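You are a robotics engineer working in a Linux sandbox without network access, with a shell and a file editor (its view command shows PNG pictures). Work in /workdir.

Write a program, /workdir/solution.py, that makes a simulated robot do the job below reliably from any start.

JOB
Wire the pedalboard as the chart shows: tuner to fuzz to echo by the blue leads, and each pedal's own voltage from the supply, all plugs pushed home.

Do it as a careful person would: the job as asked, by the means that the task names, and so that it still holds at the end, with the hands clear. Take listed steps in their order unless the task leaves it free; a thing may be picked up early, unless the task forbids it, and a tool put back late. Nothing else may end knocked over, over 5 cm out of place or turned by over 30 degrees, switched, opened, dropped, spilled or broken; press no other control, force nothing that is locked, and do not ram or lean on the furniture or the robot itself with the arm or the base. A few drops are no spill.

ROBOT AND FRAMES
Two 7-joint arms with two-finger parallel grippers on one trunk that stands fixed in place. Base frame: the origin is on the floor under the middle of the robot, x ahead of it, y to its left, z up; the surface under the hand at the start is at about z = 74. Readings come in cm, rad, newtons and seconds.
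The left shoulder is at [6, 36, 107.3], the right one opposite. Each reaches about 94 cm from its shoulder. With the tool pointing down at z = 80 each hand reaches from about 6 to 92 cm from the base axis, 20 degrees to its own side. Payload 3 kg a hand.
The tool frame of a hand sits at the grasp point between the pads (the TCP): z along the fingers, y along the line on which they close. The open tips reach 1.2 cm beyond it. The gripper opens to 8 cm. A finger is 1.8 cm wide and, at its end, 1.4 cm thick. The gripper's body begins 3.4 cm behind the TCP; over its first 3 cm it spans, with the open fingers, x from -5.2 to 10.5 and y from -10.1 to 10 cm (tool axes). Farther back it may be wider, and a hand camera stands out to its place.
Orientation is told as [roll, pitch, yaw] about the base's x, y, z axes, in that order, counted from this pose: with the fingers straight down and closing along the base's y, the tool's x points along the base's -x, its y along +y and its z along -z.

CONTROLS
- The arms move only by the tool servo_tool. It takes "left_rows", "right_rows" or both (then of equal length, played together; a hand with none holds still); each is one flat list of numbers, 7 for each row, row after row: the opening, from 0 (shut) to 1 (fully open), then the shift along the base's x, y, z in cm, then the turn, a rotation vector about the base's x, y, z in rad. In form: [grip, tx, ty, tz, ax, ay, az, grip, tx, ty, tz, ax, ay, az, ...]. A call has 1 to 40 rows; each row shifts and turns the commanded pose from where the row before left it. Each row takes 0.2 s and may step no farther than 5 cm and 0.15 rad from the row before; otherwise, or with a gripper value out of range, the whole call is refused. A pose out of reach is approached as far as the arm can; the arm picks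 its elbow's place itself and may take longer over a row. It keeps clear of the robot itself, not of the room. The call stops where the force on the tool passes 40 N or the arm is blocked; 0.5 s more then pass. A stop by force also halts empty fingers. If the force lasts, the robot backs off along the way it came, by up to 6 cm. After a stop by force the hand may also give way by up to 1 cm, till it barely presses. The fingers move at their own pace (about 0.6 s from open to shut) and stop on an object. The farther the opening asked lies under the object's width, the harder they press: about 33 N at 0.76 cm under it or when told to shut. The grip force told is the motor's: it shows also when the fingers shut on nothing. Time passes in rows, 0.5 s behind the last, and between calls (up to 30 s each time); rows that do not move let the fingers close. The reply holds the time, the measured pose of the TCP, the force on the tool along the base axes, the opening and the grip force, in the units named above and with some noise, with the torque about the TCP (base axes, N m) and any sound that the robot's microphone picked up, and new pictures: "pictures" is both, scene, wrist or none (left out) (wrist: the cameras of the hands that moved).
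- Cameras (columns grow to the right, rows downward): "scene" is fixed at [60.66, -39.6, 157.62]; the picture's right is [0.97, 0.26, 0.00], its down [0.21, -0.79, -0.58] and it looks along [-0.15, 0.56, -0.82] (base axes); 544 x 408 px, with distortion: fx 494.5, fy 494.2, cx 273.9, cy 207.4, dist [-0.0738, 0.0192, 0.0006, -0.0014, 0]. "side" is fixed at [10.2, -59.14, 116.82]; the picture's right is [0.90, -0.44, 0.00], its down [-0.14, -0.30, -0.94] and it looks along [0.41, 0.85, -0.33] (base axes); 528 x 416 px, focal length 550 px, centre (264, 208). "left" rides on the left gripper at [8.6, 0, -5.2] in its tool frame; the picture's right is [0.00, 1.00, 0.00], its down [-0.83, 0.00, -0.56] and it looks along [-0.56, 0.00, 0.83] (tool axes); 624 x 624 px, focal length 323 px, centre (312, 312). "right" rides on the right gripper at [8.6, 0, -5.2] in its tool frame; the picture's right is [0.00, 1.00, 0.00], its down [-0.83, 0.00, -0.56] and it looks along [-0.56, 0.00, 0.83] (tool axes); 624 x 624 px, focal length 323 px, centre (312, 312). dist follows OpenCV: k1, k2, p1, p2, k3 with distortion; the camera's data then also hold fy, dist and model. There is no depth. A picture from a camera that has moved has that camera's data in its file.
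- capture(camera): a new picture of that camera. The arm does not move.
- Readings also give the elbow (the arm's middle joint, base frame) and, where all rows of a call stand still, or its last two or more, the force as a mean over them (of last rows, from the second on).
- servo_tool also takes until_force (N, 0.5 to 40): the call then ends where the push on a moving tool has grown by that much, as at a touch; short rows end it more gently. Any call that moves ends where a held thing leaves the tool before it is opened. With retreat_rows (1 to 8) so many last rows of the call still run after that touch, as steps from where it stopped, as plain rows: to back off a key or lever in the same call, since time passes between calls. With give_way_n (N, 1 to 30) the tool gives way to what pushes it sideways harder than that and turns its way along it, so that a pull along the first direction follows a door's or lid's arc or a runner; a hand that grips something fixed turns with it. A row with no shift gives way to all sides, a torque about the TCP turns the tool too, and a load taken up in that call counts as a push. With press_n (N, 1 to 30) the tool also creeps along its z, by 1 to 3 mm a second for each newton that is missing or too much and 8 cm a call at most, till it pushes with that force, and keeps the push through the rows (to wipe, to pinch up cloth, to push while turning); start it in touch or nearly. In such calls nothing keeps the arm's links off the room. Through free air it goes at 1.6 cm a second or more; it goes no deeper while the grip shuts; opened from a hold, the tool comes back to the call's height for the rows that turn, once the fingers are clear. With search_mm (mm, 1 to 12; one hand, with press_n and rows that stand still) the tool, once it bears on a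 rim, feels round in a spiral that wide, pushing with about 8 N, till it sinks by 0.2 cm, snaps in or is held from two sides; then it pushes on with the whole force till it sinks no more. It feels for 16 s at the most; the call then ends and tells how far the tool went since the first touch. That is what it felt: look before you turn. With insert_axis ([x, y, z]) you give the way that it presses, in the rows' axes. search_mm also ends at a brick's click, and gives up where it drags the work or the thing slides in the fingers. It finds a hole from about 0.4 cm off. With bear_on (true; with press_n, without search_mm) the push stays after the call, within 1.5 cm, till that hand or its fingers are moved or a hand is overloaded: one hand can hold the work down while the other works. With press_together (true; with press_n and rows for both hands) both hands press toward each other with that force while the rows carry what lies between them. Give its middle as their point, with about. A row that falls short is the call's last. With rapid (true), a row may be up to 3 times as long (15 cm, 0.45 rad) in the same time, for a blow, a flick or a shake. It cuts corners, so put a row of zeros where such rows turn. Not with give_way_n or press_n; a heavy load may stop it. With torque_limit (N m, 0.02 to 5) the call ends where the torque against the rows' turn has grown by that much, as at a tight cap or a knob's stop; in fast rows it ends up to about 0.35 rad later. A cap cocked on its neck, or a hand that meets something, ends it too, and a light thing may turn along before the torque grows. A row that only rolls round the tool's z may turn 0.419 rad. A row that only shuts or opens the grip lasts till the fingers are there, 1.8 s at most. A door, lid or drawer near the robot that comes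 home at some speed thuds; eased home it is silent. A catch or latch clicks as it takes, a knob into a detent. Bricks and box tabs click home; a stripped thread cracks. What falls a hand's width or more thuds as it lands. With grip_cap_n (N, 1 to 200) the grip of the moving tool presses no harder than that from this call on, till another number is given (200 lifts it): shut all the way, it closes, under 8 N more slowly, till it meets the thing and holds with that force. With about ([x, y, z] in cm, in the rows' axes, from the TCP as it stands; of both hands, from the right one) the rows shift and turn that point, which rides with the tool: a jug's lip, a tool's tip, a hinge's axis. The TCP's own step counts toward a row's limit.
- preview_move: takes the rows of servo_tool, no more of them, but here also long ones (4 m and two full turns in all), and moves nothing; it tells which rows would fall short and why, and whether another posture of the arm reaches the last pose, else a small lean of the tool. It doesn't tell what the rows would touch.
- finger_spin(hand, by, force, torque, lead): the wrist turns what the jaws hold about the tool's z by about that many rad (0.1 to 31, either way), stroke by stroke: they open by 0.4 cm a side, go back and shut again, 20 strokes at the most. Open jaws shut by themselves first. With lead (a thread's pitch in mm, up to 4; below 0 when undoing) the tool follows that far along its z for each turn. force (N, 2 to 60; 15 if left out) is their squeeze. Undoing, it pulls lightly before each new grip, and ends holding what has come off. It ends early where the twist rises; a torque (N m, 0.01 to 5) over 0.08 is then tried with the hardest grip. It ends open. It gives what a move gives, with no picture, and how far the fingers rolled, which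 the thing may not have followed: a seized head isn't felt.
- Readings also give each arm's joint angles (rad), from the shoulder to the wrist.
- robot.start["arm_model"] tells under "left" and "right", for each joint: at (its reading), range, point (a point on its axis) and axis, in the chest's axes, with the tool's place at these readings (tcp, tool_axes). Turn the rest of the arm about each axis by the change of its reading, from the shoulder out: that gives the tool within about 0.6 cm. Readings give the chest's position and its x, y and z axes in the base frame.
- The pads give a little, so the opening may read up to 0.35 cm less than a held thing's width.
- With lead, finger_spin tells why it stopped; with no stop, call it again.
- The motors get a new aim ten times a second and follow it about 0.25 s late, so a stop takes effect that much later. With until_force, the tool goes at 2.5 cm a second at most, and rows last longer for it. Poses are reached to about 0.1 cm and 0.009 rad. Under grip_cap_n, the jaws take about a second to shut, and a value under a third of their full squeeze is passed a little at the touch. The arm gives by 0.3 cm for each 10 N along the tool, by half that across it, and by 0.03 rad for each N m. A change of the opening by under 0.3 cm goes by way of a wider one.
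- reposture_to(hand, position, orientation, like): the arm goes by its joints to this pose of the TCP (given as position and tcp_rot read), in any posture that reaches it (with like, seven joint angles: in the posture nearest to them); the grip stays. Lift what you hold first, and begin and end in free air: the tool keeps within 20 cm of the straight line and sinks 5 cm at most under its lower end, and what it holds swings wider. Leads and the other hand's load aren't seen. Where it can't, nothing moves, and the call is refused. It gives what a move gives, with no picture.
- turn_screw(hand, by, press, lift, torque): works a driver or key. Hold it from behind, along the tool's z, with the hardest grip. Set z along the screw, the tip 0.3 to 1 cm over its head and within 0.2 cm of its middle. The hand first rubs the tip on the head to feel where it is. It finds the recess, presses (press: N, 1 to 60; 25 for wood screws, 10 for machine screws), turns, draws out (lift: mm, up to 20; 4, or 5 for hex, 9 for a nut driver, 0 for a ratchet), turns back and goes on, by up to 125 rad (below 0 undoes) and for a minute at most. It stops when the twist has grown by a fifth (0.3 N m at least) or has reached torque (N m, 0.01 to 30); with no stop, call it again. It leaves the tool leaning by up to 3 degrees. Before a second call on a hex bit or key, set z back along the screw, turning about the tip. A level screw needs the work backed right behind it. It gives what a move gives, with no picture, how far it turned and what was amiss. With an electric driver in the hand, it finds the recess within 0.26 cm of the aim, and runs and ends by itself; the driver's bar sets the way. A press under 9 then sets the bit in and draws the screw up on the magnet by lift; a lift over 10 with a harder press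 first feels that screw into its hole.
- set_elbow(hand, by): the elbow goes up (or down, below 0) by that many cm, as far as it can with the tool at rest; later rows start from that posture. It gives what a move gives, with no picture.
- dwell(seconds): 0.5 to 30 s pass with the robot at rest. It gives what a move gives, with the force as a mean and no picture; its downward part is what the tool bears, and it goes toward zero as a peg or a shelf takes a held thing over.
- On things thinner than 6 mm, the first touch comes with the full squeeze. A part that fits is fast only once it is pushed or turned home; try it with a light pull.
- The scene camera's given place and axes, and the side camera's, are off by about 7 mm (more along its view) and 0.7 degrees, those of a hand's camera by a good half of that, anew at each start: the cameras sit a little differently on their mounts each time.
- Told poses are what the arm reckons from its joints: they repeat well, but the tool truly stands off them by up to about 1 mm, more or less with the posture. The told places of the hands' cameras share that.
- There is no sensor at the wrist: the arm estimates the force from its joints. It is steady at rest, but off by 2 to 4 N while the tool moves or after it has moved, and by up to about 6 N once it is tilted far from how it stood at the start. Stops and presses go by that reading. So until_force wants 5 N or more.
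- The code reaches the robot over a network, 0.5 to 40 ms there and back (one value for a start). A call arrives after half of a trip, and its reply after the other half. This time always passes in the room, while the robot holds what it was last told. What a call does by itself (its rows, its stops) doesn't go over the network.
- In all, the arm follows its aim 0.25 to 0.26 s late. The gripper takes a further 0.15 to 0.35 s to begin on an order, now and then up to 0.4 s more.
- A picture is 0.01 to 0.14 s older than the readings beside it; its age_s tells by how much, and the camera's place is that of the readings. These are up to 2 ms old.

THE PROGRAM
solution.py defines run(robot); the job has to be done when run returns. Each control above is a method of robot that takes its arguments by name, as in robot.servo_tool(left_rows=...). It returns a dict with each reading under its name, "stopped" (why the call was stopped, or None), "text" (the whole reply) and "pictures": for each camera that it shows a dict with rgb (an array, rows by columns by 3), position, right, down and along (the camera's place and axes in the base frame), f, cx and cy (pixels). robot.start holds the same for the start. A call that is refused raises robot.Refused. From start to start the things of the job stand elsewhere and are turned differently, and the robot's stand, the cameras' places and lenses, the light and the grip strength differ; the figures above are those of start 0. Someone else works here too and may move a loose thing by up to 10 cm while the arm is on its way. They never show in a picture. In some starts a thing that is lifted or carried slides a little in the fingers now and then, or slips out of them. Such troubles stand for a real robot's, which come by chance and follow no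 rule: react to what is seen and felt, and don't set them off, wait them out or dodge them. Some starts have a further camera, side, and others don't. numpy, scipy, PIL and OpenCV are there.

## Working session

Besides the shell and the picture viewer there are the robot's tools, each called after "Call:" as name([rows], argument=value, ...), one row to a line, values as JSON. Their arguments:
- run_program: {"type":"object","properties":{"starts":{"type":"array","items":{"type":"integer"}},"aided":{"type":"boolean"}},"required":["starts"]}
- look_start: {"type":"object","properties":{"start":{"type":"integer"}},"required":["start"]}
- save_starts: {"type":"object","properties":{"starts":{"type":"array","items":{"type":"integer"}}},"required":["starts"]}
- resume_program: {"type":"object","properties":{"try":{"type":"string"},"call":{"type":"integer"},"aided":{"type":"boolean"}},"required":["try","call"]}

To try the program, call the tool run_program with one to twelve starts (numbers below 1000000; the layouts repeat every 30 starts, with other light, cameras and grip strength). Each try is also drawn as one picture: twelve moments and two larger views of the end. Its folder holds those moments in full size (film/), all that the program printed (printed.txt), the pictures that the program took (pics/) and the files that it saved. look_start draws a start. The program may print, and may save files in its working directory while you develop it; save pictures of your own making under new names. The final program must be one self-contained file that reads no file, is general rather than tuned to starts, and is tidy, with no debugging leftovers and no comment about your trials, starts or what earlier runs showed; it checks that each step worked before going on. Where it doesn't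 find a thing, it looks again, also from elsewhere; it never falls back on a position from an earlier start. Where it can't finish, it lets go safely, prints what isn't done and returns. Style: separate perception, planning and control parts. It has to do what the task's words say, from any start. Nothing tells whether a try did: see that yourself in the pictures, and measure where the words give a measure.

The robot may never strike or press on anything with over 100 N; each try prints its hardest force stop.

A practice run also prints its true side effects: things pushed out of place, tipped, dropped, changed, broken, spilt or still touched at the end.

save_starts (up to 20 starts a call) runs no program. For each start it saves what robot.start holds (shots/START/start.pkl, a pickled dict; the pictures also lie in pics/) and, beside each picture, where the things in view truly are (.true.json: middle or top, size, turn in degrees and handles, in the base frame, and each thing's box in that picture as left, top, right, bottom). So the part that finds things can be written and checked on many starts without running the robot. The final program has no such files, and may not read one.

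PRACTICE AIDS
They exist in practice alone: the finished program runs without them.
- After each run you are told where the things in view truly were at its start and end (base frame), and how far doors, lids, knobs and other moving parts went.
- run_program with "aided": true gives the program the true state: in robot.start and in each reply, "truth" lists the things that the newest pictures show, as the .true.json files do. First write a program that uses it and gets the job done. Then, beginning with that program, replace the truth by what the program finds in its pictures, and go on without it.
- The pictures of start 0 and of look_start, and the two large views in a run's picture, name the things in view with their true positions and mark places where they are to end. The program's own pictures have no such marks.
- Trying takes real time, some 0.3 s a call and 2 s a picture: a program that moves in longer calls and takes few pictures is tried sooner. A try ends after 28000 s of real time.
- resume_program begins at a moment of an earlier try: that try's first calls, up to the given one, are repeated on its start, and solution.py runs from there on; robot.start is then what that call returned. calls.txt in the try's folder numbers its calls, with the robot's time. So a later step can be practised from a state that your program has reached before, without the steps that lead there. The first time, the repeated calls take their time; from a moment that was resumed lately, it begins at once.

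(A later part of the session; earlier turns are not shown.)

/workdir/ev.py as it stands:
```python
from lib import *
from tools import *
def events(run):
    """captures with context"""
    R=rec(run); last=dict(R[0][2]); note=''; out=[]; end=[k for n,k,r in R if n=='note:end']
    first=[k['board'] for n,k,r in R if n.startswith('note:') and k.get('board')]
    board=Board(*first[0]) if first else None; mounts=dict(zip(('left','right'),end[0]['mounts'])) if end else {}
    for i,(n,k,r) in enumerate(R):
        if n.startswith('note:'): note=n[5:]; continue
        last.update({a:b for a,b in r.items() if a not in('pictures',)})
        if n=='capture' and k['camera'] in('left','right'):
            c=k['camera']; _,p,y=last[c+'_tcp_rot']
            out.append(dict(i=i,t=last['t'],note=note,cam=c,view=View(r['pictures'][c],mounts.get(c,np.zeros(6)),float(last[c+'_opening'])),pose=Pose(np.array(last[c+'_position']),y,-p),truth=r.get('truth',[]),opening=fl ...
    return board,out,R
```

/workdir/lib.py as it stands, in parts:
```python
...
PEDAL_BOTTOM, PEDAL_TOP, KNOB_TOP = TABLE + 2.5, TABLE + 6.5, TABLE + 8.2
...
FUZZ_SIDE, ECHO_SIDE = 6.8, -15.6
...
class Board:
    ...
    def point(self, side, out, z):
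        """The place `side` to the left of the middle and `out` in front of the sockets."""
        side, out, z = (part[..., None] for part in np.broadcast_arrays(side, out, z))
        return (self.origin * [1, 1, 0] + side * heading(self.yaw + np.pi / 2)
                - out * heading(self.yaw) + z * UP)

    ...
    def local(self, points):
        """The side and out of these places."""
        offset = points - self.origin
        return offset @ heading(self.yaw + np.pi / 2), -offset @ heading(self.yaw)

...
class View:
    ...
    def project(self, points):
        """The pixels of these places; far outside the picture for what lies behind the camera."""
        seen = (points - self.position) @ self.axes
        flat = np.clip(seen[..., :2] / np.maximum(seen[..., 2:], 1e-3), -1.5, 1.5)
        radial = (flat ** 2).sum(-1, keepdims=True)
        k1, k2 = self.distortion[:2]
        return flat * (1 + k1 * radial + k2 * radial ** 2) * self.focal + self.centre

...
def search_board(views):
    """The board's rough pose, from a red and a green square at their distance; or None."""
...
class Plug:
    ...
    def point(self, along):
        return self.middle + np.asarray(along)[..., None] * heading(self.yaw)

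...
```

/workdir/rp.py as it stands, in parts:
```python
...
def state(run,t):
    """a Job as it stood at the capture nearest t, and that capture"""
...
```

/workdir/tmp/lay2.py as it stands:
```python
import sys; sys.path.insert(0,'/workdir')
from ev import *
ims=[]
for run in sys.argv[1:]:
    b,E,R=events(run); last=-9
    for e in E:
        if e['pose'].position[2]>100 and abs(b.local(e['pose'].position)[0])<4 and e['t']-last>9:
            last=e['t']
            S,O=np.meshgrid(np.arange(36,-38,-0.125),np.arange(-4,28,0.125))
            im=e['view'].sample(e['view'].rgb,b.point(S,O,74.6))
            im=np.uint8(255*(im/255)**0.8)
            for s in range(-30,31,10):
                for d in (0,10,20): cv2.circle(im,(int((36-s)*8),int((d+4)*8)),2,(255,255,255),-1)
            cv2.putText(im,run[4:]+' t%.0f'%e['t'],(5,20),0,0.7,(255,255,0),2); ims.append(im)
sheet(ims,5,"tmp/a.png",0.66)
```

```bash
cd /workdir && cat src/c_table.py
```

```text
# ======================================================================================
# Perception: the table and the leads on it
# ======================================================================================

@dataclass(frozen=True, eq=False)
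class Grid:
    """Cells over the table: rows along x, columns along y."""
    corner: np.ndarray
    shape: tuple
    per_cm: float

    @classmethod
    def around(cls, points, margin, per_cm):
        low, high = points.min(0)[:2] - margin, points.max(0)[:2] + margin
        return cls(low, tuple(np.int32((high - low) * per_cm)), per_cm)

    def places(self, z):
        flat = np.moveaxis(np.indices(self.shape), 0, -1) / self.per_cm + self.corner
        return np.dstack([flat, np.full(self.shape, z)])

    def at(self, layer, points, outside=0):
        """The layer's values at these places."""
        row, column = (np.int32((points[..., k] - self.corner[k]) * self.per_cm + 0.5) for k in (0, 1))
        inside = (row >= 0) & (row < self.shape[0]) & (column >= 0) & (column < self.shape[1])
        return np.where(inside, layer[row * inside, column * inside], outside)

    def disc(self, radius):
        size = 2 * int(round(radius * self.per_cm)) + 1
        return cv2.getStructuringElement(cv2.MORPH_ELLIPSE, (size, size))

    def distance_to(self, mask):
        return cv2.distanceTransform(np.uint8(~mask), cv2.DIST_L2, 5) / self.per_cm


def tint(rgb):
    """Blue and green over red, as logarithms: alike in light and in shade."""
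    logs = np.log(np.float32(rgb) + 4)
    return logs[..., [2, 1]] - logs[..., :1]


class Ground:
    """What one view shows at the level of the table, as layers from 0 to 1 on a grid."""
    LEVEL = TABLE + 0.6

    def __init__(self, view, board, grid):
        self.view, self.grid, self.places = view, grid, grid.places(self.LEVEL)
        side, out = board.local(self.places)
        self.seen = view.shows(self.places) & ((out > 0.8) | (abs(side) > BOARD_HALF_WIDTH + 0.8))
        rgb = view.sample(view.rgb, self.places)
        middle = self.seen & (abs(side) < 30) & (out > 3) & (out < 17)
        wood = np.median(rgb[middle if middle.any() else self.seen], 0)
        rgb[~self.seen] = wood
        backdrop = cv2.medianBlur(rgb, 2 * int(2.2 * grid.per_cm) + 1)
        off_colour = (tint(backdrop) - tint(wood)) / [0.2, 0.08]
        self.wooden = (self.seen & (np.hypot(off_colour[..., 0], off_colour[..., 1]) < 1)
                       & (backdrop[..., 0] > 0.42 * wood[0]))

        rgb = cv2.GaussianBlur(np.float32(rgb), (0, 0), 0.7)
        level = np.float32(backdrop[..., 1]) + 4
        self.blue = np.clip((rgb[..., 2] - rgb[..., 0]) / level / 0.4, 0, 1)
        self.black = np.clip((0.8 - rgb.max(-1) / (backdrop.max(-1) + 1.0)) / 0.45, 0, 1) * (1 - self.blue)
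        self.grey = np.clip((tint(rgb) - tint(backdrop))[..., 0] / 0.22, 0, 1) * (1 - self.blue)
        self.solid = np.maximum.reduce([self.blue, self.grey, np.clip(2 * self.black - 0.8, 0, 1)])

    def cord(self, kind):
        return self.blue if kind is PATCH else self.black


class Room:
    """The table's front and left edge, and the other things that stand on it."""

    def __init__(self, views, board):
        self.grid = Grid.around(board.point([-48, 48, -48, 48], [-14, -14, 40, 40], 0), 0, 4)
        grounds = [Ground(view, board, self.grid) for view in views]
        seen, wooden = (np.any([getattr(ground, name) for ground in grounds], 0) for name in ("seen", "wooden"))
        places = self.grid.places(TABLE)
        x, y = places[:, 0, 0], places[0, :, 1]
        side, out = board.local(places)
        share = np.where(seen, wooden - 0.5, 0.0)
        self.front = x[np.cumsum((share * (abs(side) < 20) * (out > 2)).sum(1)).argmin()]
        self.left = y[np.cumsum((share * (side > 0) * (out > 2))[x > self.front].sum(0)).argmax()]
        other = ~wooden & (self.to_edge(places) > 1.0) & (abs(side) > BOARD_HALF_WIDTH + np.where(out > 3, -3, 3))
        other &= seen | (side < 0)
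        other = cv2.morphologyEx(np.uint8(other), cv2.MORPH_OPEN, self.grid.disc(1.5))
        self.tall = cv2.morphologyEx(other, cv2.MORPH_CLOSE, self.grid.disc(4.0)) > 0
        self.tall_distance = self.grid.distance_to(self.tall)

    def to_edge(self, points):
        return np.minimum(points[..., 0] - self.front, self.left - points[..., 1])

    def to_tall(self, points):
        return self.grid.at(self.tall_distance, points)


@dataclass(frozen=True, eq=False)
class Plug:
    """A plug that lies level."""
    kind: Kind
    middle: np.ndarray
    yaw: float
    quality: float = 1.0

    def point(self, along):
        return self.middle + np.asarray(along)[..., None] * heading(self.yaw)

    def gap(self, points):
        """How far these places lie outside the plug, as seen from above."""
        kind, offset = self.kind, points - self.middle
        along, across = offset @ heading(self.yaw), abs(offset @ heading(self.yaw + np.pi / 2))
        return np.minimum(np.maximum.reduce([across - kind.radius, kind.body[0] - along, along - kind.body[1]]),
                          np.maximum.reduce([across - kind.shaft_radius, kind.boot - along, along - kind.tip]))

    def overlaps(self, other):
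        return self.gap(other.middle) < 0.3

    def same_as(self, other, within=1.5):
        return (self.kind is other.kind and np.linalg.norm((self.middle - other.middle)[:2]) < within
                and abs(wrap(self.yaw - other.yaw)) < 0.5)


def strip(start, end, offsets):
    return np.array(list(product(np.arange(start, end + 0.01, 0.2), offsets)))


# How a plug looks from above: a layer, its weight, and the places (along, across) to average it over.
LOOKS = {
    PATCH: [("blue", 0.2, strip(-4.9, -3.7, [0])), ("blue", 0.3, strip(-3.35, -2.95, [-0.3, 0, 0.3])),
            ("grey", 0.3, strip(-2.4, 0.4, [-0.55, 0, 0.55])), ("grey", 0.2, strip(1.0, 3.4, [-0.15, 0.15])),
            ("blue", -0.3, strip(-2.5, -1.7, [-0.3, 0.3])), ("solid", -0.3, strip(-2.4, 0.4, [-1.05, 1.05])),
            ("solid", -0.3, strip(1.3, 3.5, [-0.7, 0.7]))],
    POWER: [("black", 0.2, strip(-3.6, -1.4, [0])), ("black", 0.45, strip(-1.1, 1.1, [-0.38, 0, 0.38])),
            ("grey", 0.25, strip(-1.1, 1.1, [-0.4, 0.4])), ("grey", 0.1, strip(1.5, 1.9, [0])),
            ("black", -0.3, strip(-1.1, 1.1, [-0.9, 0.9])), ("black", -0.3, strip(-3.5, -2.3, [-0.55, 0.55])),
            ("black", -0.45, strip(1.8, 3.2, [-0.3, 0, 0.3]))],
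}
LIKELY_PLUG, CLEAR_PLUG = 0.58, 0.72
CLEAR_LEAD, MOST_FLAWS = 0.6, 12.0
CORD_STEP = 0.6


def plug_quality(ground, kind, middles, yaws):
    """How well plugs at these middles (n, 2) and yaws (n) match the picture."""
    ahead = np.stack([np.cos(yaws), np.sin(yaws)], -1)[:, None]
    left = ahead[..., ::-1] * [-1, 1]
    return sum(weight * ground.grid.at(getattr(ground, layer), middles[:, None] + places[:, :1] * ahead
                                       + places[:, 1:] * left).mean(-1)
               for layer, weight, places in LOOKS[kind])


def refine_plug(ground, kind, middle, yaw):
    near = np.r_[middle[:2], yaw] + list(product(*[np.arange(-0.3, 0.31, 0.1)] * 2, np.arange(-0.1, 0.11, 0.025)))
    quality = plug_quality(ground, kind, near[:, :2], near[:, 2])
    x, y, yaw = near[quality > quality.max() - 0.02].mean(0)
    return Plug(kind, np.array([x, y, TABLE + kind.radius]), wrap(yaw), quality.max())


def find_plugs(ground, room, kind, least):
    """What looks like a plug of this kind on the table, the clearest first; both ways round where in doubt."""
    anchor = -3.15 if kind is PATCH else 0.0
    thick = cv2.blur(ground.cord(kind), (7, 7)) > 0.72
    seeds = ground.places[::2, ::2, :2][thick[::2, ::2]]
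    seeds = seeds[(room.to_edge(seeds) > -1.0) & (room.to_tall(seeds) > 0.5)]
    yaws = np.tile(np.radians(np.arange(0, 360, 10)), len(seeds))
    anchors = np.repeat(seeds, 36, 0)
    middles = anchors - anchor * np.c_[np.cos(yaws), np.sin(yaws)]
    quality = plug_quality(ground, kind, middles, yaws)
    found = []
    while len(quality) and quality.max() > least - 0.12:
        best = quality.argmax()
        found.append(refine_plug(ground, kind, middles[best], yaws[best]))
        quality[(found[-1].gap(np.c_[anchors, 0 * yaws]) < 0.3) | (np.hypot(*(anchors - anchors[best]).T) < 0.3)] = -1
    found.sort(key=lambda plug: -plug.quality)
    plugs = []
    for k, plug in enumerate(found[:8]):
        if plug.quality > least and room.to_edge(plug.middle) > 0 and not any(map(plug.overlaps, found[:k])):
            flipped = refine_plug(ground, kind, plug.middle, plug.yaw + np.pi)
            plugs += [plug, flipped] if kind is POWER and flipped.quality > plug.quality - 0.16 else [plug]
    return plugs


# A way that a cord may run, and by how much it is better than the best one that turns the other way round.
Way = namedtuple("Way", "flaws cord margin")


def follow_cord(ground, plug, ends):
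    """Follow the cord from a plug. Returns the best Way to each of the plugs `ends`, and under None to an open end."""
    step, turns, width = CORD_STEP, np.linspace(-0.39, 0.39, 13), 250
    along_cord = cv2.GaussianBlur(ground.cord(plug.kind), (0, 0), 0.08 * ground.grid.per_cm)
    support = np.maximum.reduce([np.minimum(1.15 * along_cord, 1), 0.65 * ground.blue, 0.45 * ~ground.seen])
    ways, start = plug.point([[plug.kind.boot]])[..., :2], plug.yaw + np.pi
    angles, bends, flaws = np.array([start]), np.zeros(1), np.zeros(1)
    found = {end: [(np.inf, None)] * 2 for end in (*ends, None)}
    for length in np.arange(step, CORD_LENGTH + 5, step):
        parent, turn = np.repeat(np.arange(len(ways)), len(turns)), np.tile(turns, len(ways))
        angles = angles[parent] + turn
        heads = ways[parent, -1] + step * np.c_[np.cos(angles), np.sin(angles)]
        flaws = (flaws[parent] + step * (1 - ground.grid.at(support, heads, 0.45))
                 + 2.0 * (turn - bends[parent]) ** 2 + 0.7 * turn ** 2)
        order = flaws.argsort()
        cells = np.int64(np.c_[heads[order] / 0.2, angles[order] / 0.15]) @ [1 << 32, 1 << 16, 1]
        keep = order[np.sort(np.unique(cells, return_index=True)[1])[:width]]
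        ways = np.concatenate([ways[parent[keep]], heads[keep, None]], 1)
        angles, bends, flaws = angles[keep], turn[keep], flaws[keep]
        totals = {end: (flaws + 2 * np.hypot(*(ways[:, -1] - end.point(end.kind.boot)[:2]).T)
                        + 4 * (1 - np.cos(angles - end.yaw)) + max(abs(length - CORD_LENGTH) - 2, 0)) for end in ends}
        if abs(length + step - CORD_LENGTH) < step / 2:
            totals[None] = flaws
        for (end, total), leftward in product(totals.items(), (False, True)):
            total = np.where((angles > start) == leftward, total, np.inf)
            if total.min() < found[end][leftward][0]:
                found[end][leftward] = total.min(), ways[total.argmin()]
    ranked = {end: sorted(pair, key=lambda way: way[0]) for end, pair in found.items()}
    return {end: Way(*best, other[0] - best[0]) for end, (best, other) in ranked.items()}


@dataclass(frozen=True, eq=False)
class Lead:
    """A lead as seen: its loose plugs, and its cord from the first of them on."""
    plugs: tuple
    cord: np.ndarray
    flaws: float = 0.0
    margin: float = np.inf

    @property
    def kind(self):
        return self.plugs[0].kind

    @property
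    def whole(self):
        """Whether all of its cord has been followed."""
        return len(self.plugs) == 2 or self.flaws < 0.4 * MOST_FLAWS

    @property
    def sure(self):
        """Whether this is beyond doubt a lead."""
        return self.plugs[0].quality > CLEAR_PLUG or len(self.plugs) == 2 and self.flaws < MOST_FLAWS / 2

    @property
    def clearness(self):
        return min(plug.quality for plug in self.plugs) - 0.01 * self.flaws - 0.2 * (len(self.plugs) < 2)

    def repeats(self, other):
        """Whether this is another sight of that lead, or of a part of it."""
        return (any(plug.overlaps(known) for plug, known in product(self.plugs, other.plugs))
                or len(self.plugs) < 2 and np.median(other.gap(self.cord)) < 0.3)

    @cached_property
    def turning(self):
        """How far the cord turns to the left."""
        steps = np.diff(self.cord, axis=0)
        return wrap(np.diff(np.arctan2(steps[:, 1], steps[:, 0]))).sum()

    @cached_property
    def doubt(self):
        """The chance that the cord turns the other way: it may be misread where it is hidden or crosses itself."""
        return max(np.interp(self.margin, [0.0, 0.6], [0.5, 0.0]), 0.0 if self.whole else 0.25,
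                   np.interp(abs(self.turning), [0.5, 2.0, 3.5, 5.5], [0.5, 0.0, 0.0, 0.5]))

    def bend(self, plug):
        """1 if the cord bends round to the left of this plug, -1 if to the right."""
        return -1 if (self.turning > 0) == (plug is self.plugs[0]) else 1

    @cached_property
    def apex(self):
        """The middle of the cord's bend, facing the plugs."""
        place = self.cord[len(self.cord) // 2]
        x, y = self.cord[[0, -1]].mean(0) - place
        return Pose(on_table(place), np.arctan2(y, x))

    @cached_property
    def spine(self):
        """Places close together along its middle line."""
        plugs = [plug.point(np.arange(self.kind.boot, self.kind.body[1], 0.15))[:, :2] for plug in self.plugs]
        return np.concatenate([*np.linspace(self.cord[:-1], self.cord[1:], 4, endpoint=False), *plugs, self.cord[-1:]])

    @cached_property
    def tree(self):
        return cKDTree(self.spine)

    def dragged(self, place, shift, swing):
        """The lead after its cord has been dragged from this place, and its nearer end has been swung round it.

        The farther a part, the more it stays behind.
        """
        away = CORD_STEP * (np.arange(len(self.cord)) - np.linalg.norm(self.cord - place[:2], axis=1).argmin())
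        along = heading(self.apex.yaw) * (shift @ heading(self.apex.yaw))
        shifts = (np.outer(np.interp(abs(away), [18.0, 24.0], [1.0, 0.0]), along)
                  + np.outer(np.interp(abs(away), [7.0, 24.0], [1.0, 0.0]), shift - along))
        swings = swing * (away * away.sum() <= 0)
        turns = Rotation.from_rotvec(np.outer(swings, UP))
        plugs = (replace(plug, middle=place + turns[end].apply(plug.middle - place) + shifts[end],
                         yaw=plug.yaw + swings[end]) for plug, end in zip(self.plugs, (0, -1)))
        cord = place + turns.apply(on_table(self.cord) - place) + shifts
        return replace(self, plugs=tuple(plugs), cord=cord[:, :2])

    def gap(self, points):
        """How far these places lie outside the lead, as seen from above."""
        points = on_table(points)
        return np.minimum.reduce([self.tree.query(points[..., :2])[0] - self.kind.cord_radius,
                                  *(plug.gap(points) for plug in self.plugs)])


def seated_plug(board, socket):
    """A plug that is home in this socket."""
    return Plug(socket.kind, board.point(socket.side, socket.kind.seated, board.origin[2]), board.yaw)


def find_loose_leads(ground, plugs, count):
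    """Pair plugs of one kind, of which `count` leads are loose, by their cords.

    A plug without a partner stands for a lead if it or its cord is clear; the last two such belong together.
    """
    ways = {plug: follow_cord(ground, plug, plugs) for plug in plugs}
    links = sorted(((first, second) for first, second in product(plugs, plugs) if not first.overlaps(second)),
                   key=lambda link: ways[link[0]][link[1]].flaws - 10 * (link[0].quality + link[1].quality))
    leads, left = [], list(plugs)
    for first, second in links:
        way, lenience = ways[first][second], 2.0 if min(first.quality, second.quality) > CLEAR_PLUG + 0.08 else 1.0
        if way.flaws < lenience * MOST_FLAWS and first in left and second in left:
            leads.append(Lead((first, second), way.cord, way.flaws, min(way.margin, ways[second][first].margin)))
            left = [plug for plug in left if not (first.overlaps(plug) or second.overlaps(plug))]
    halves = []
    for plug in left:
        way = ways[plug][None]
        half = Lead((plug,), way.cord, min(way.flaws, MOST_FLAWS), way.margin)
        if not any(map(half.repeats, leads + halves)) and (plug.quality > CLEAR_PLUG or way.flaws < MOST_FLAWS / 2):
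            halves.append(half)
    if len(leads) == count - 1 and len(halves) == 2:
        first, second = halves
        if np.linalg.norm(first.cord[16] - second.cord[16]) < CORD_LENGTH - 30 * CORD_STEP:
            return leads + [Lead(first.plugs + second.plugs, np.r_[first.cord[:23], second.cord[22::-1]], MOST_FLAWS)]
    return leads + halves


def find_by_bend(ground, kind, where):
    """A lead whose plugs are not to be made out, by a bend of its cord in the mask `where`; or None."""
    layer, arc = ground.cord(kind), np.linspace(-1.4, 1.4, 15)
    apexes = ground.places[where & (layer > 0.7)]
    best, lead = 0.7, None
    for yaw, radius in product(np.radians(np.arange(0, 360, 15)), np.arange(1.4, 3.1, 0.4)):
        centres, spokes = apexes + radius * heading(yaw), np.array([-heading(yaw + turn) for turn in arc])
        on, inside = (ground.grid.at(layer, centres[:, None] + out * spokes).mean(1) for out in (radius, radius - 0.7))
        if (on - inside).max(initial=0.0) > best:
            best, lead = (on - inside).max(), (apexes[(on - inside).argmax()], yaw)
    if lead is None:
        return None
    (apex, yaw), legs, plugs = lead, [], []
    for way in (yaw + np.pi / 2, yaw - np.pi / 2):
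        leg = follow_cord(ground, Plug(kind, apex - kind.boot * heading(way), way), [])[None].cord
        legs.append(leg[:int(CORD_LENGTH / 2 / CORD_STEP) + 1])
        end = np.arctan2(*(legs[-1][-1] - legs[-1][-4])[::-1])
        plugs.append(Plug(kind, on_table(legs[-1][-1]) - kind.boot * heading(end), end, quality=0.0))
    return Lead(tuple(plugs), np.r_[legs[0][::-1], legs[1][1:]])


def distinct_leads(leads, kinds):
    """Of several sights of the leads, the first of each; `kinds` counts how many leads there are."""
    distinct = []
    for lead in leads:
        alike = [other for other in distinct if other.kind is lead.kind]
        if len(alike) < kinds[lead.kind] and not any(map(lead.repeats, alike)):
            distinct.append(lead)
    return distinct


def find_other_end(ground, plugs, seated, strangers):
    """The lead that hangs on the plug `seated`, or None if its loose plug is not among `plugs`.

    `strangers` are the plugs of the other loose lead of this kind as last seen; None if there is no such lead.
    """
    kind = seated.kind
    boot = ground.view.cast(seated.point(kind.boot), ground.LEVEL)
    anchor = replace(seated, middle=boot - kind.boot * heading(seated.yaw))
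    ways = {plug: follow_cord(ground, plug, plugs + [anchor]) for plug in plugs}

    def other_lead(own):
        """How badly the plugs but this one make up the other loose lead."""
        rest = [plug for plug in plugs if not (own and own.overlaps(plug))]
        if strangers is None or strangers and all(any(map(old.same_as, rest)) for old in strangers):
            return 0.0
        return min([MOST_FLAWS] + [ways[first][second].flaws for first, second in product(rest, rest)
                                   if not first.overlaps(second)])

    def doubt(own):
        flaws = other_lead(own)
        if own is None:
            return flaws + MOST_FLAWS + (3.0 if strangers is None else -3.0)
        nearest = min([np.linalg.norm(own.middle - plug.middle) for plug in strangers or []], default=np.inf)
        return (flaws + min(ways[own][anchor].flaws, MOST_FLAWS) + np.interp(nearest, [1.0, 4.0], [8.0, 0.0])
                + 25 * max(CLEAR_PLUG - own.quality, 0) - own.quality
                - 5.0 * (flaws < MOST_FLAWS / 2 and strangers is not None))

    plug = min([*plugs, None], key=doubt)
    return plug and Lead((plug,), ways[plug][anchor].cord)


def lies_under(ground, lead, other):
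    """Whether `other`, a lead of the other colour, lies on `lead` somewhere."""
    blue, black = (lead, other) if lead.kind is PATCH else (other, lead)
    crossing = black.spine[blue.gap(black.spine) < -0.1]
    hidden = ground.grid.at(cv2.dilate(ground.black, np.ones((3, 3))), crossing) < 0.5
    return len(crossing) > 1 and (hidden.mean() > 0.15 if lead is black else hidden.mean() < 0.3)
```

View /workdir/tmp/a.png

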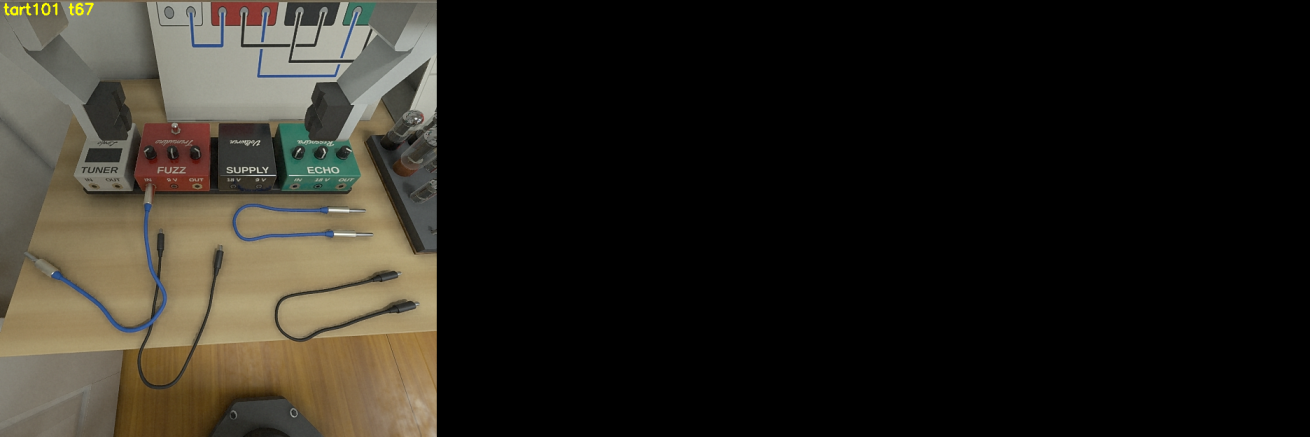

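```bash
cd /workdir && cat rp.py v.py; cat src/g_arm.py
```

```text
from ev import *
np.set_printoptions(legacy='1.25',precision=2,suppress=True,linewidth=200)
class Fake:
    Refused=KeyError
    def __init__(s,st): s.start=st
_cache={}
def state(run,t):
    """a Job as it stood at the capture nearest t, and that capture"""
    if run not in _cache:
        b,E,R=events(run); _cache[run]=(b,E,R,Room([e['view'] for e in E[:3]],b))
    b,E,R,room=_cache[run]; e=min(E,key=lambda e:abs(e['t']-t))
    job=Job(Fake(R[0][2])); job.board=b; job.room=room; target=None
    for n,k,r in R[1:e['i']+1]:
        if n.startswith('note:Taking') and 'better' not in n: target=[s for s in SOCKETS.values() if ' to '+s.name+' with' in n][0]
        if n.startswith('note:Laying'): target=[s for s in SOCKETS.values() if ' in '+s.name+' again' in n][0]; job.filled=[s for s in job.filled if s is not target]
        if n.startswith('note:  push True'): job.filled+=[target]*(target not in job.filled)
        if n.startswith('note:') and 'filled' in k and not n.startswith(('note:  push True','note:Laying')): job.filled=[SOCKETS[x] for x in k["filled"]]
        if r: job.readings.update({a:v for a,v in r.items() if a!='pictures'})
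    job.target=target
    return job,e
def survey_scene(job,e): return job.scene(e['view'],job.board.point([-38,38],[[0],[30]],0),1.0)
def near_scene(job,e): return job.scene(e['view'],e['pose'].position-5*heading(e['pose'].yaw),9.0,least=0.5)
def say(b,p): return '%s s%.1f d%.1f y%.2f q%.2f'%(p.kind.name,*b.local(p.middle),wrap(p.yaw-b.yaw),p.quality)
def sayg(b,g): return 'y%.2f t%.2f o%.1f c%.1f'%(wrap(g.pose.yaw-b.yaw),g.pose.tilt,g.opening,g.cost)
if __name__=='__main__':
    import sys
    for arg in sys.argv[1:]:
        run,ts=arg.split(':')
        for t in ts.split(','):
            job,e=state(run,float(t)); b=job.board
            sc=survey_scene(job,e) if e['pose'].position[2]>95 else near_scene(job,e)
            print(run,t,[s.name for s in job.filled])
            for p in sc.plugs: print('  ',say(b,p),[sayg(b,g) for g in plug_grasps(sc,p)[:3]])
import sys
from ev import *
# v.py run:t1,t2,.. [run:...] ; nearest captures, turned so that the board is on top
ims=[]; scale=0.7; cols=4
for arg in sys.argv[1:]:
    if '=' in arg: exec(arg); continue
    run,ts=arg.split(':'); b,E,R=events(run)
    sel=[]
    for t in ts.split(','):
        if '-' in t: lo,hi=map(float,t.split('-')); sel+=[e for e in E if lo<=e['t']<=hi]
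        else: sel.append(min(E,key=lambda e:abs(e['t']-float(t))))
    for e in sel:
        im=np.uint8(255*(e['view'].rgb/255)**0.8)
        for n,k,r in R[e['i']+1:e['i']+6]:   # where the fingers went next
            if n=='capture': break
            if n=='servo_tool' and 'until_force' in k and r[e['cam']+'_position'][2]<78:
                c=e['cam']; _,p,y=r[c+'_tcp_rot']; P=Pose(np.array(r[c+'_position']),y,-p); o=r[c+'_opening']
                for sg in(1,-1):
                    q=P.position+np.array([[x,sg*(o/2+w),1.27] for x,w in((-.9,0),(.9,0),(.9,1.43),(-.9,1.43))])@P.axes.T
                    cv2.polylines(im,[np.int32(e['view'].project(q))],True,(0,255,0),1)
                break
        im=np.ascontiguousarray(im[::-1,::-1]); cv2.putText(im,'%s t%.0f'%(run[-7:],e['t']),(5,20),0,0.7,(255,255,0),2); ims.append(im)
sheet(ims,cols,'tmp/a.png',scale)
# ======================================================================================
# Control: one arm
# ======================================================================================

class Arm:
    """Moves one hand. Both arms share `readings`, the robot's newest reply, and the `sounds` heard lately."""
    ROW_TIME, MOST_ROWS = 0.2, 40
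    PARKS = {"left": (38.0, 32.0), "right": (34.0, -42.0)}
    HAND_ROOM = 15.0              # from the line along which the parked hand opens

    def __init__(self, robot, side, readings, sounds):
        self.robot, self.side, self.readings, self.sounds = robot, side, readings, sounds
        self.kinematics = Kinematics(readings["arm_model"][side], np.array(readings["chest position"]),
                                     readings["chest axes"])
        self.asked_opening = FULL_OPENING
        self.mount, self.calibrated = np.zeros(6), False

    def read(self, name):
        return np.array(self.readings[f"{self.side}_{name}"], float)

    @property
    def pose(self):
        _, pitch, yaw = self.read("tcp_rot")
        return Pose(self.read("position"), yaw, -pitch)

    @property
    def opening(self):
        return float(self.read("opening"))

    def note(self, reply):
        self.readings.update(reply)
        self.sounds.update(sound for sound in ("snap", "pop") if sound in str(reply.get("heard", "")))

    def look(self):
        self.note(self.robot.capture(camera=self.side))
        return View(self.readings["pictures"][self.side], self.mount, self.opening)

    def send(self, steps, **options):
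        """Run rows of shift and turn; returns why they were stopped, or None."""
        rows = [float(value) for step in steps for value in (self.asked_opening / FULL_OPENING, *step)]
        self.note(self.robot.servo_tool(**{f"{self.side}_rows": rows}, **options))
        return self.readings["stopped"]

    def try_move(self, *poses, speed=22.0, turn_rate=0.7, eased=False, **options):
        """Go through these poses; returns why the arm was stopped, or None."""
        start, steps = self.pose, []
        position = start.position
        axes = Rotation.from_euler("xyz", self.read("tcp_rot")).as_matrix() * [-1, 1, -1]
        for end in poses:
            for pose in glide(start, end, speed * self.ROW_TIME, turn_rate * self.ROW_TIME, eased):
                steps.append([*(pose.position - position), *Rotation.from_matrix(pose.axes @ axes.T).as_rotvec()])
                position, axes = pose.position, pose.axes
            start = end
        for first in range(0, len(steps), self.MOST_ROWS):
            if self.send(steps[first:first + self.MOST_ROWS], **options):
                break
        return self.readings["stopped"]

    def move(self, *poses, within=1.0, **options):
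        stopped = self.try_move(*poses, **options)
        if stopped or np.linalg.norm(self.pose.position - poses[-1].position) > within:
            raise Trouble(f"the {self.side} hand did not get there: {stopped or 'out of reach'}")

    def set_opening(self, opening):
        self.asked_opening = opening
        self.send([[0.0] * 6])

    def barred(self, pose):
        """Whether this pose is plainly out of reach, or too near where the other hand is parked."""
        hand = pose.position - [[0.0], [15.0]] * pose.axes[:, 2]
        x, y = abs(hand[:, :2] - self.PARKS["right" if self.side == "left" else "left"]).T
        return self.kinematics.too_far(pose) or np.hypot(x, np.maximum(y - 10.0, 0)).min() < self.HAND_ROOM

    def posture_for(self, poses):
        if any(map(self.barred, poses)):
            return None
        return self.kinematics.posture_for(self.read("joint angles"), self.pose, poses)

    def reaches(self, *poses):
        return self.posture_for(poses) is not None

    def prepare(self, *poses):
        """In free air, swing the elbow to where it suits all of these poses."""
        joints = self.posture_for(poses)
        if joints is None:
            raise Trouble(f"the {self.side} arm has no posture for this move")
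        if abs(joints - self.read("joint angles")).max() > 0.01:
            self.reposture(self.read("position"), self.read("tcp_rot"), joints)

    def reposture(self, position, orientation, joints):
        self.note(self.robot.reposture_to(hand=self.side, position=position.tolist(),
                                          orientation=orientation.tolist(), like=joints.tolist()))

    def travel(self, pose):
        """Go to a pose through free air. An arm that has wound itself up first goes back to its resting posture.

        Where no change of posture is to be had, the arm finds its own way.
        """
        rest = np.array([42.0, 16.0 * self.kinematics.outward, TABLE + 37.0])
        with suppress(Trouble, self.robot.Refused):
            if not self.reaches(pose):
                self.try_move(self.pose.at_height(TABLE + 32.0))
                self.reposture(rest, STILL, self.kinematics.rest)
            self.prepare(pose)
        self.move(pose)

    def park(self):
        """Go up and aside, out of the other arm's way."""
        self.asked_opening = FULL_OPENING
        self.travel(Pose(np.array([*self.PARKS[self.side], TABLE + 37.0]), 0.0))
```

```bash
cd /workdir && cat > tmp/q9.py <<'E'
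import sys; sys.path.insert(0,'.')
from rp import *
job,e=state('036_start101',67); b=job.board
r=search_board([e['view']]); print(b.origin,b.yaw,r.origin,r.yaw,b.local(r.origin))
print([e['view'].project(r.point(s,-5,PEDAL_TOP)) for s in (FUZZ_SIDE,ECHO_SIDE)])
E
python tmp/q9.py; cat runs/036_start90/printed.txt; python tmp/lay2.py 036_start90
```

```text
[66.29 13.22 77.96] -0.05394301166459893 [110.1   -6.23  77.95] 0.15321885013222114 (-17.064738790262183, -44.798063237439024)
[array([256.81, 606.3 ]), array([133.16, 618.96])]
19 blue cord to LAY left
65 blue>echo in left
118 blue>fuzz out left
153 black>supply 9 V left
210 black>fuzz 9 V left
245 Raking a black lead away from the board left
273 blue>fuzz in left
320   hold [-1.57 -0.04  0.77  0.24  0.51]
335 blue>tuner out left
370 black>supply 18 V left
380 Trouble: something is in the way of the fingers
394 Dragging a black lead into the open left
417 black>LAY left
420 Trouble: there is no room for the fingers
433 black>supply 18 V left
438 Trouble: there is no room for the fingers
450 Unplugging fuzz 9 V to make way for another lead.
468 Laying the lead in supply 9 V again left
521 black>supply 18 V left
578 black>echo 18 V left
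612 Dragging a black lead into the open left
640 black>supply 9 V left
646 Trouble: the plug is not where it was seen
659 black>supply 9 V left
708   rock -0.3 False
710   rock 0.3 False
710   push False 1.08 -0.61
714   hold [-0.34 -0.06  0.6  -0.15  0.3 ]
714 Trouble: supply 9 V is not where it was
741 black cord to LAY left
real 1689 cpu 63 {'servo_tool': 1406, 'capture': 130, 'reposture_to': 29, 'dwell': 57} 6
```

```bash
cd /workdir && cat src/f_grasp.py src/f_moves.py
```

```text
# ======================================================================================
# Planning: room for the hand, and grasps
# ======================================================================================

FAIR_GRASP = 3.2               # the highest cost of a grasp that is worth trying
LEEWAY = 1.5                   # so much more is taken where there is no other way
TALL_TOP = TABLE + 11.0
WALL_ROOM = 6.5                # the hand may reach so far past the table's left edge
LOOP_LENGTH = 17.5             # the cord of a finished wire reaches so far out
CORD_MARGIN = 0.8              # the fingers keep so far from where a plugged cord should run
SLANTS = np.radians([0, -10, 10, -20, 20, -30, 30, -40, 40, -50, 50])
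CORD_SLANTS = np.radians([0, -20, 20])


def box_points(xs, ys, z):
    return np.array(list(product(xs, ys, [z])))


HAND_UNDERSIDE = np.concatenate([
    box_points([-2.1, 0.0, 2.1], np.linspace(-10.1, 10.1, 15), -3.45),
    box_points([-5.2, -3.7], [-1.6, 1.6], -4.5),
    box_points([4.0, 6.5, 8.5, 10.5], [-2.6, 0.0, 2.6], -3.3)])


def finger_points(inner, outer, count=7):
    """Places on the ends of both fingers, in the tool's axes, between these distances from the TCP."""
    across = np.linspace(inner, outer, count)
    return box_points(np.linspace(-0.5, 0.5, count) * FINGER_WIDTH, np.r_[-across, across], FINGER_REACH)


def outside_loop(wire, side, out):
    """How far these places lie outside the loop that a wire's cord makes; below zero inside it."""
    left, right = wire
    half = np.interp(out, [6.0, 15.0, LOOP_LENGTH], [(left.side - right.side) / 2, 3.0, 1.0])
    beside = abs(side - (left.side + right.side) / 2) - half
    return np.where(out > LOOP_LENGTH, np.hypot(np.maximum(beside, 0), out - LOOP_LENGTH),
                    np.maximum(beside, out - LOOP_LENGTH))


def cord_cost(room):
    """The cost of coming so near a plugged cord. A finger on it levers its plug out; one under it drags the board."""
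    return np.where(room < CORD_MARGIN, np.inf, np.interp(room, [CORD_MARGIN, 2.0], [1.2, 0.0]))


def pinch_cost(lead, gates):
    """The cost of shutting the fingers where another lead runs lengthwise between them, through both gates."""
    return np.interp(lead.gap(gates).min(-1).max(-1), [0.0, 0.3], [3.0, 0.0])


def plug_cost(gap):
    """The cost of coming so near another loose plug."""
    return np.interp(gap, [-0.3, 0.1, 0.4], [4.0, 0.7, 0.0])


@dataclass(frozen=True, eq=False)
class Scene:
    """What is known of the table at one moment."""
    board: Board
    room: Room
    ground: Ground
    plugs: list
    filled: frozenset
    lead: Lead = None     # the loose lead in work
    others: tuple = ()    # the loose leads that are to be left alone

    @property
    def wires(self):
        """The finished wires."""
        return frozenset(wire for wire in CHART if self.filled.issuperset(wire))

    def plugs_of(self, kind):
        return [plug for plug in self.plugs if plug.kind is kind]

    def sure_plugs(self):
        return ([plug for plug in self.plugs if plug.quality > LIKELY_PLUG + 0.05]
                + [plug for lead in (self.lead, *self.others) if lead for plug in lead.plugs])

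    def unclaimed(self, kind, leads):
        """A mask of the table, without the places where a wire or one of these leads has a cord of this kind."""
        places = self.ground.places
        return np.all([self.room.to_edge(places) > -0.5, self.room.to_tall(places) > 1.0]
                      + [outside_loop(wire, *self.board.local(places)) > 2.0 for wire in self.wires if wire[0].kind is kind]
                      + [lead.gap(places) > 1.0 for lead in leads if lead.kind is kind], 0)

    def clearance(self, pose, opening):
        """How far the hand stays from the board, the plugs in it, the wall and other things."""
        fingers = finger_points(opening / 2, opening / 2 + FINGER_THICKNESS, 3)
        points = pose.position + np.r_[HAND_UNDERSIDE, fingers] @ pose.axes.T
        side, out = self.board.local(points)
        boxes = [(0.0, 21.3, 0.2, PEDAL_TOP), (0.0, 21.0, -2.2, KNOB_TOP), (0.0, BOARD_HALF_WIDTH, 0.7, PEDAL_BOTTOM)]
        boxes += [(socket.side, socket.kind.radius, socket.kind.seated - socket.kind.boot,
                   SOCKET_HEIGHT + socket.kind.radius - 0.3) for socket in self.filled]
        gaps = [np.maximum.reduce([abs(side - middle) - half, out - front, -BOARD_DEPTH - out, points[:, 2] - top])
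                for middle, half, front, top in boxes]
        gaps += [np.maximum(self.room.to_tall(points) - 0.3, points[:, 2] - TALL_TOP),
                 self.room.left + WALL_ROOM - points[:, 1]]
        return np.min(gaps)

    def cord_room(self, points):
        """How far all of these places stay from where the plugged cords should run."""
        side, out = self.board.local(points)
        legs = [np.hypot(side - socket.side, np.maximum(out - 11.0, 0)) for socket in self.filled.difference(*self.wires)]
        return np.min([abs(outside_loop(wire, side, out)) for wire in self.wires] + legs, initial=np.inf)

    def can_drag(self, grasp, end):
        """Whether the hand can go to this pose low over the table."""
        way = (replace(grasp, pose=grasp.pose.toward(end, share)) for share in (1.0, 0.75, 0.5, 0.25))
        return all(self.room.to_edge(step.pose.position) > 1.0 and self.clearance(step.pose, step.opening) > 0.3
                   and self.cord_room(step.footprint(3)[0]) > CORD_MARGIN for step in way)

    def clutter(self, points):
        """How surely something lies on the table at these places."""
        return self.ground.grid.at(self.ground.solid, points)

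    def raised_cords(self, points, own):
        """The cost of the cords that are seen to slope over these places, from plugged plugs to the table."""
        side, out = self.board.local(points)
        near = np.any([abs(side - socket.side) < 1.5 + 0.3 * out for socket in self.filled], 0) & (out < 15.0)
        if not near.any():
            return 0.0
        rise = np.interp(out, [5.0, 15.0], [3.3, 0.0]) * [[0.75], [1.1]]
        seen = self.ground.view.cast(points * [1, 1, 0] + (Ground.LEVEL + rise)[..., None] * UP, Ground.LEVEL)
        cords = self.clutter(seen) * (own.gap(seen) > 0.2 if own else 1)
        return (near * cords.max(0) * np.interp(out, [9.0, 14.0], [16.0, 4.0])).mean()


@dataclass(frozen=True, eq=False)
class Grasp:
    pose: Pose
    opening: float
    width: float          # of what the fingers shut on
    cost: float
    retreat: float = 0.0  # how far the hand draws back before it lifts

    def widened(self, left, right):
        return replace(self, pose=self.pose.shifted((left - right) / 2 * self.pose.axes[:, 1]),
                       opening=self.opening + left + right, cost=self.cost + 1.2 * (0.65 - min(left, right)))

    def footprint(self, count=7):
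        """Places under the open fingers, and places between them."""
        inner = self.opening / 2
        return [self.pose.position + finger_points(*span, count) @ self.pose.axes.T
                for span in ((inner, inner + FINGER_THICKNESS), (0.0, inner))]

    def gates(self):
        """Two rows of places across the gap between the fingers, near their front and their rear edge."""
        places = box_points([-0.7, 0.7], np.linspace(-0.5, 0.5, 9) * self.opening, FINGER_REACH)
        return self.pose.position + places.reshape(2, 9, 3) @ self.pose.axes.T


def stances(scene, place, direction, radius, slants=SLANTS):
    """How the hand fits over a round thing that runs along `direction`, with the fingers just touching it.

    Fingers at a slant turn the thing as they shut.
    """
    for slant in slants:
        opening = FINGER_WIDTH * np.tan(abs(slant)) + 2 * radius / np.cos(slant)
        for tilt in (0.0, 0.14, 0.26):
            height = TABLE + 0.08 + FINGER_REACH * np.cos(tilt) + FINGER_WIDTH / 2 * np.sin(tilt)
            pose = Pose(place, wrap(direction + slant), tilt).at_height(height)
            pose = pose.shifted(-(height - TABLE - radius) * np.tan(tilt) * heading(pose.yaw))
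            clearance = scene.clearance(pose, opening + 1.3)
            if clearance >= 0.35 and abs(pose.yaw) < 2.9:
                yield Grasp(pose, opening, 2 * radius, 1.3 * slant ** 2 + 2.5 * tilt + 0.6 * max(1.2 - clearance, 0))
                break


def best_first(grasps):
    return sorted((grasp for grasp in grasps if grasp.cost < np.inf), key=lambda grasp: grasp.cost)


def grasps_at(scene, place, direction, radius, own=None, slants=SLANTS):
    """Ways to take a round thing, each weighed by what else is seen under and between the fingers."""
    neighbours = [plug for plug in scene.sure_plugs() if plug.gap(place) < 6.0 and not (own and own.overlaps(plug))]

    def weighed(grasp):
        under, between = grasp.footprint()
        pinch = sum(pinch_cost(other, grasp.gates()) for other in scene.others if other.gap(place) < 4.0)
        between = between[abs((between - place) @ heading(direction + np.pi / 2)) > radius + 0.25]
        both = np.r_[under, between]
        return replace(grasp, cost=grasp.cost + pinch + np.interp(radius, [0.3, 0.5, 0.7], [12.0, 7.0, 3.2])
                       * scene.clutter(under).mean() + 4.5 * scene.clutter(between).mean()
                       + cord_cost(scene.cord_room(both)) + scene.raised_cords(both, own)
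                       + plug_cost(min([plug.gap(both).min() for plug in neighbours], default=1.0)))

    spares = (0.65, 0.65), (0.3, 0.3), (0.1, 0.65), (0.65, 0.1)
    return [grasp for stance in stances(scene, place, direction, radius, slants)
            for grasp in best_first(weighed(stance.widened(*spare)) for spare in spares)[:1]]


def with_retreat(scene, plug, grasp):
    """The grasp with the retreat that draws the plug's tip out from under the board or a plugged cord."""
    ahead, kind = heading(grasp.pose.yaw), plug.kind
    front = grasp.pose.position + np.linspace(0.0, kind.tip - kind.hold, 8)[:, None] * ahead
    for retreat in np.arange(0.0, 4.1, 1.0):
        moved = replace(grasp, pose=grasp.pose.shifted(-retreat * ahead), opening=grasp.width)
        if scene.cord_room(moved.footprint(3)[0]) < CORD_MARGIN or scene.clearance(moved.pose, grasp.width) < 0.3:
            break
        side, out = scene.board.local(front[-1] - retreat * ahead)
        if scene.cord_room(front - retreat * ahead) > 1.2 and (out > 1.2 or abs(side) > BOARD_HALF_WIDTH + 0.5):
            return replace(grasp, retreat=retreat, cost=grasp.cost + 0.25 * retreat)
    return replace(grasp, cost=np.inf)


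def plug_grasps(scene, plug):
    """Ways to take a plug by its body with its tip ahead, the best first."""
    kind = plug.kind
    return best_first(with_retreat(scene, plug, replace(grasp, cost=grasp.cost + 0.5 * abs(shift) + max(shift, 0)))
                      for shift in ((0.0, -0.6, 0.35) if kind is PATCH else (0.0, -0.3))
                      for grasp in grasps_at(scene, plug.point(kind.hold + shift), plug.yaw, kind.radius, plug))


def cord_places(scene, lead, within):
    """Where a lead's cord is seen on the table, no farther than this from its middle: (place, direction, distance)."""
    for k in range(3, len(lead.cord) - 3, 2):
        place, step = on_table(lead.cord[k]), lead.cord[k + 1] - lead.cord[k - 1]
        off_middle = CORD_STEP * abs(k - len(lead.cord) / 2)
        if (off_middle < within and scene.room.to_edge(place) > 0.5
                and scene.ground.grid.at(scene.ground.cord(lead.kind), place) > 0.6):
            yield place, np.arctan2(step[1], step[0]), off_middle


def bend_places(scene, lead):
    """Where a lead can be lifted by the bend of its cord: (place, direction, cost)."""
    return [(place, direction + turn, 0.1 * off_middle) for turn in (0.0, np.pi) if lead.whole
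            for place, direction, off_middle in cord_places(scene, lead, 4.0)]


def bend_grasps(scene, lead):
    """Ways to take a lead by the bend of its cord, the best first."""
    return best_first(replace(grasp, cost=grasp.cost + cost) for place, direction, cost in bend_places(scene, lead)
                      for grasp in grasps_at(scene, place, direction, lead.kind.cord_radius, slants=CORD_SLANTS))


def socket_grasp(plug, tilt):
    """The way to take a plug that sticks in a socket."""
    kind = plug.kind
    pose = Pose(plug.point(kind.hold) + (FINGER_REACH - kind.radius) * UP, plug.yaw, tilt)
    return Grasp(pose, 2 * kind.radius + 0.9, 2 * kind.radius, 3.0 * tilt)
# ======================================================================================
# Planning: the moves
# ======================================================================================

FREE_HEIGHT = TABLE + 13.0     # of the TCP: the hand passes over everything on the table
CARRY_HEIGHT = TABLE + 9.0
SHED_HEIGHT = TABLE + 22.0     # of the TCP: the loop of a finished wire cannot stay on a finger
HANG_HEIGHT = TABLE + 39.0     # of the TCP: a lead hangs clear of the table
DRAG_HEIGHT = 1.5              # the fingers pass so high over the table when they drag a lead
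RAKE_LENGTH = 9.0
LIFT_YAW = 1.4                 # a hand that faces farther to the left cannot rise high
LAID_OUT = 9.0                 # the plugs of a lead that is laid down lie so far from the board
BEND_RADIUS, LEG_LENGTH = 2.6, 12.4
SPLAY = 0.058                  # the loose plug of a begun wire lies turned by so much for each cm of width


def ready_pose(board, socket, tilt):
    """In front of a socket, where the hand's camera sees both it and the held plug."""
    return Pose(board.point(socket.side, 12.5, TABLE + 6.3), board.yaw, tilt)


def watch_pose(board, socket):
    """Above a socket, where the hand's camera sees the plug in it."""
    return Pose(board.point(socket.side, 3.5, FREE_HEIGHT), board.yaw, 0.25)


def way_in(board, socket, hold):
    """The hand's poses: above the place before the socket, lined up before it, and home."""
    home = hold.pose_for(seated_plug(board, socket))
    lined_up = home.shifted(-(socket.kind.tip - socket.kind.seated + 0.9) * heading(board.yaw))
    return lined_up.shifted(2.0 * UP), lined_up, home


def finger_room(board, pose):
    """How far the fingers stay from the pedals' face."""
    return board.local(pose.position)[1] - FINGER_WIDTH / 2 - FINGER_REACH * np.sin(pose.tilt)


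def laid_lead(board, kind, side):
    """A lead as it will lie when it has been laid down: a U with its plugs toward the board."""
    start = LAID_OUT - kind.boot
    leg, arc = np.arange(start, start + LEG_LENGTH, CORD_STEP), np.linspace(0, np.pi, 14)
    cord = board.point(side + BEND_RADIUS * np.r_[1 + 0 * leg, np.cos(arc), -1 + 0 * leg],
                       np.r_[leg, start + LEG_LENGTH + BEND_RADIUS * np.sin(arc), leg[::-1]], 0.0)
    plugs = (Plug(kind, board.point(side + way * BEND_RADIUS, LAID_OUT, TABLE), board.yaw) for way in (1, -1))
    return Lead(tuple(plugs), cord[:, :2])


@dataclass(frozen=True, eq=False)
class Landing:
    """Lift a lead till it hangs, turn it to face the board and let it down. A leaning hand reaches farther."""
    side: float                     # where the lead hangs
    out: float = LAID_OUT + 1.0     # where the hand may let go of it
    low_out: float = LAID_OUT + 1.0  # where the hand is when it has come down
    aside: float = 0.0              # how far the hand goes to the left as it comes down
    bow: float = 0.0                # how far its way down bows outward
    turn: float = 0.0               # of the hand, from facing the board
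    lean: float = 0.0

    @classmethod
    def by_plug(cls, fall, side, bend):
        """The cord keeps its bend, so the lower plug comes to lie on that side; the hand makes room for it."""
        return cls(side, low_out=fall.hand_out, aside=-bend * (2 * BEND_RADIUS + 1.2 - fall.drift), bow=fall.bow)

    @classmethod
    def by_cord(cls, board, lead, pose, side):
        """The landing that lays a lead down at `side`, when the hand holds its cord at `pose`.

        Held off the middle of its bend, the lead spreads toward its shorter leg.
        """
        apex, turn = lead.apex, wrap(pose.yaw - lead.apex.yaw)
        ahead = (pose.position - apex.position) @ heading(apex.yaw)
        out = LAID_OUT - lead.kind.boot + LEG_LENGTH + BEND_RADIUS - ahead
        return cls(side - 2.3 * np.sin(2 * turn), out, out - 2.0, turn=turn)

    def route(self, board, start):
        """The poses on the way up, and those on the way down."""
        behind, touch_out, length = (np.interp(self.out, [10.0, 25.0], ends)
                                     for ends in ([8.0, -5.0], [13.5, 9.0], [33.0, 21.0]))
        height = min(TABLE + length + 12.0, HANG_HEIGHT) + 3.0 * self.lean

        def hanging(side, out, yaw):
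            place = board.point(side, out, height) + (behind - 5.0 * self.lean) * heading(yaw - self.turn)
            return Pose(place, yaw, max(start.tilt, self.lean))

        raised, end = start.at_height(CARRY_HEIGHT), self.end(board, start.tilt)
        lifted = hanging(np.clip(board.local(start.position)[0], -8.0, 8.0), 14.5, min(start.yaw, max(LIFT_YAW, end.yaw)))
        over = hanging(self.side, touch_out, end.yaw)
        touch = over.at_height(TABLE + length)
        return ((raised, raised.toward(lifted, 0.75).at_height(TABLE + 22.0), lifted),
                (over, touch, touch.toward(end, 0.5).shifted(-self.bow * heading(board.yaw)), end))

    def end(self, board, tilt):
        return Pose(board.point(self.side + self.aside, self.low_out, TABLE + 7.0), board.yaw + self.turn, tilt)

    def laid(self, board, tilt):
        """Where to let go of the lead."""
        return Pose(board.point(self.side + self.aside, self.out, TABLE + FINGER_REACH + 0.3 + tilt),
                    board.yaw + self.turn, tilt)


@dataclass(frozen=True, eq=False)
class Carry:
    """Take `plug` to `socket`, with its lead let down at `landing` first.

    Without a socket, lay the lead down there; without a plug, it is held by its cord.
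    """
    plug: Plug
    socket: Socket
    landing: Landing = None

    def route(self, board, start):
        """The poses on the way up, and those on the way down."""
        if self.landing:
            return self.landing.route(board, start)
        return (start.at_height(FREE_HEIGHT),), (ready_pose(board, self.socket, start.tilt).at_height(FREE_HEIGHT),)

    def poses(self, board, pose):
        """Every pose on the way, from above the grasp at `pose` on."""
        up, down = self.route(board, pose)
        if self.socket is None:
            return pose.at_height(FREE_HEIGHT), pose, *up, *down, self.landing.laid(board, pose.tilt)
        home = way_in(board, self.socket, Hold.of(self.plug, pose))[-1]
        return pose.at_height(FREE_HEIGHT), pose, *up, *down, ready_pose(board, self.socket, pose.tilt), home


@dataclass(frozen=True, eq=False)
class Slide:
    """Push a plug into its socket, draw it out, or drag a lead over the table."""
    shift: np.ndarray
    turn: float = 0.0

    def end(self, pose):
        return Pose(pose.position + self.shift, pose.yaw + self.turn, pose.tilt)

    def poses(self, _, pose):
        return pose.at_height(FREE_HEIGHT), pose, self.end(pose)
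```

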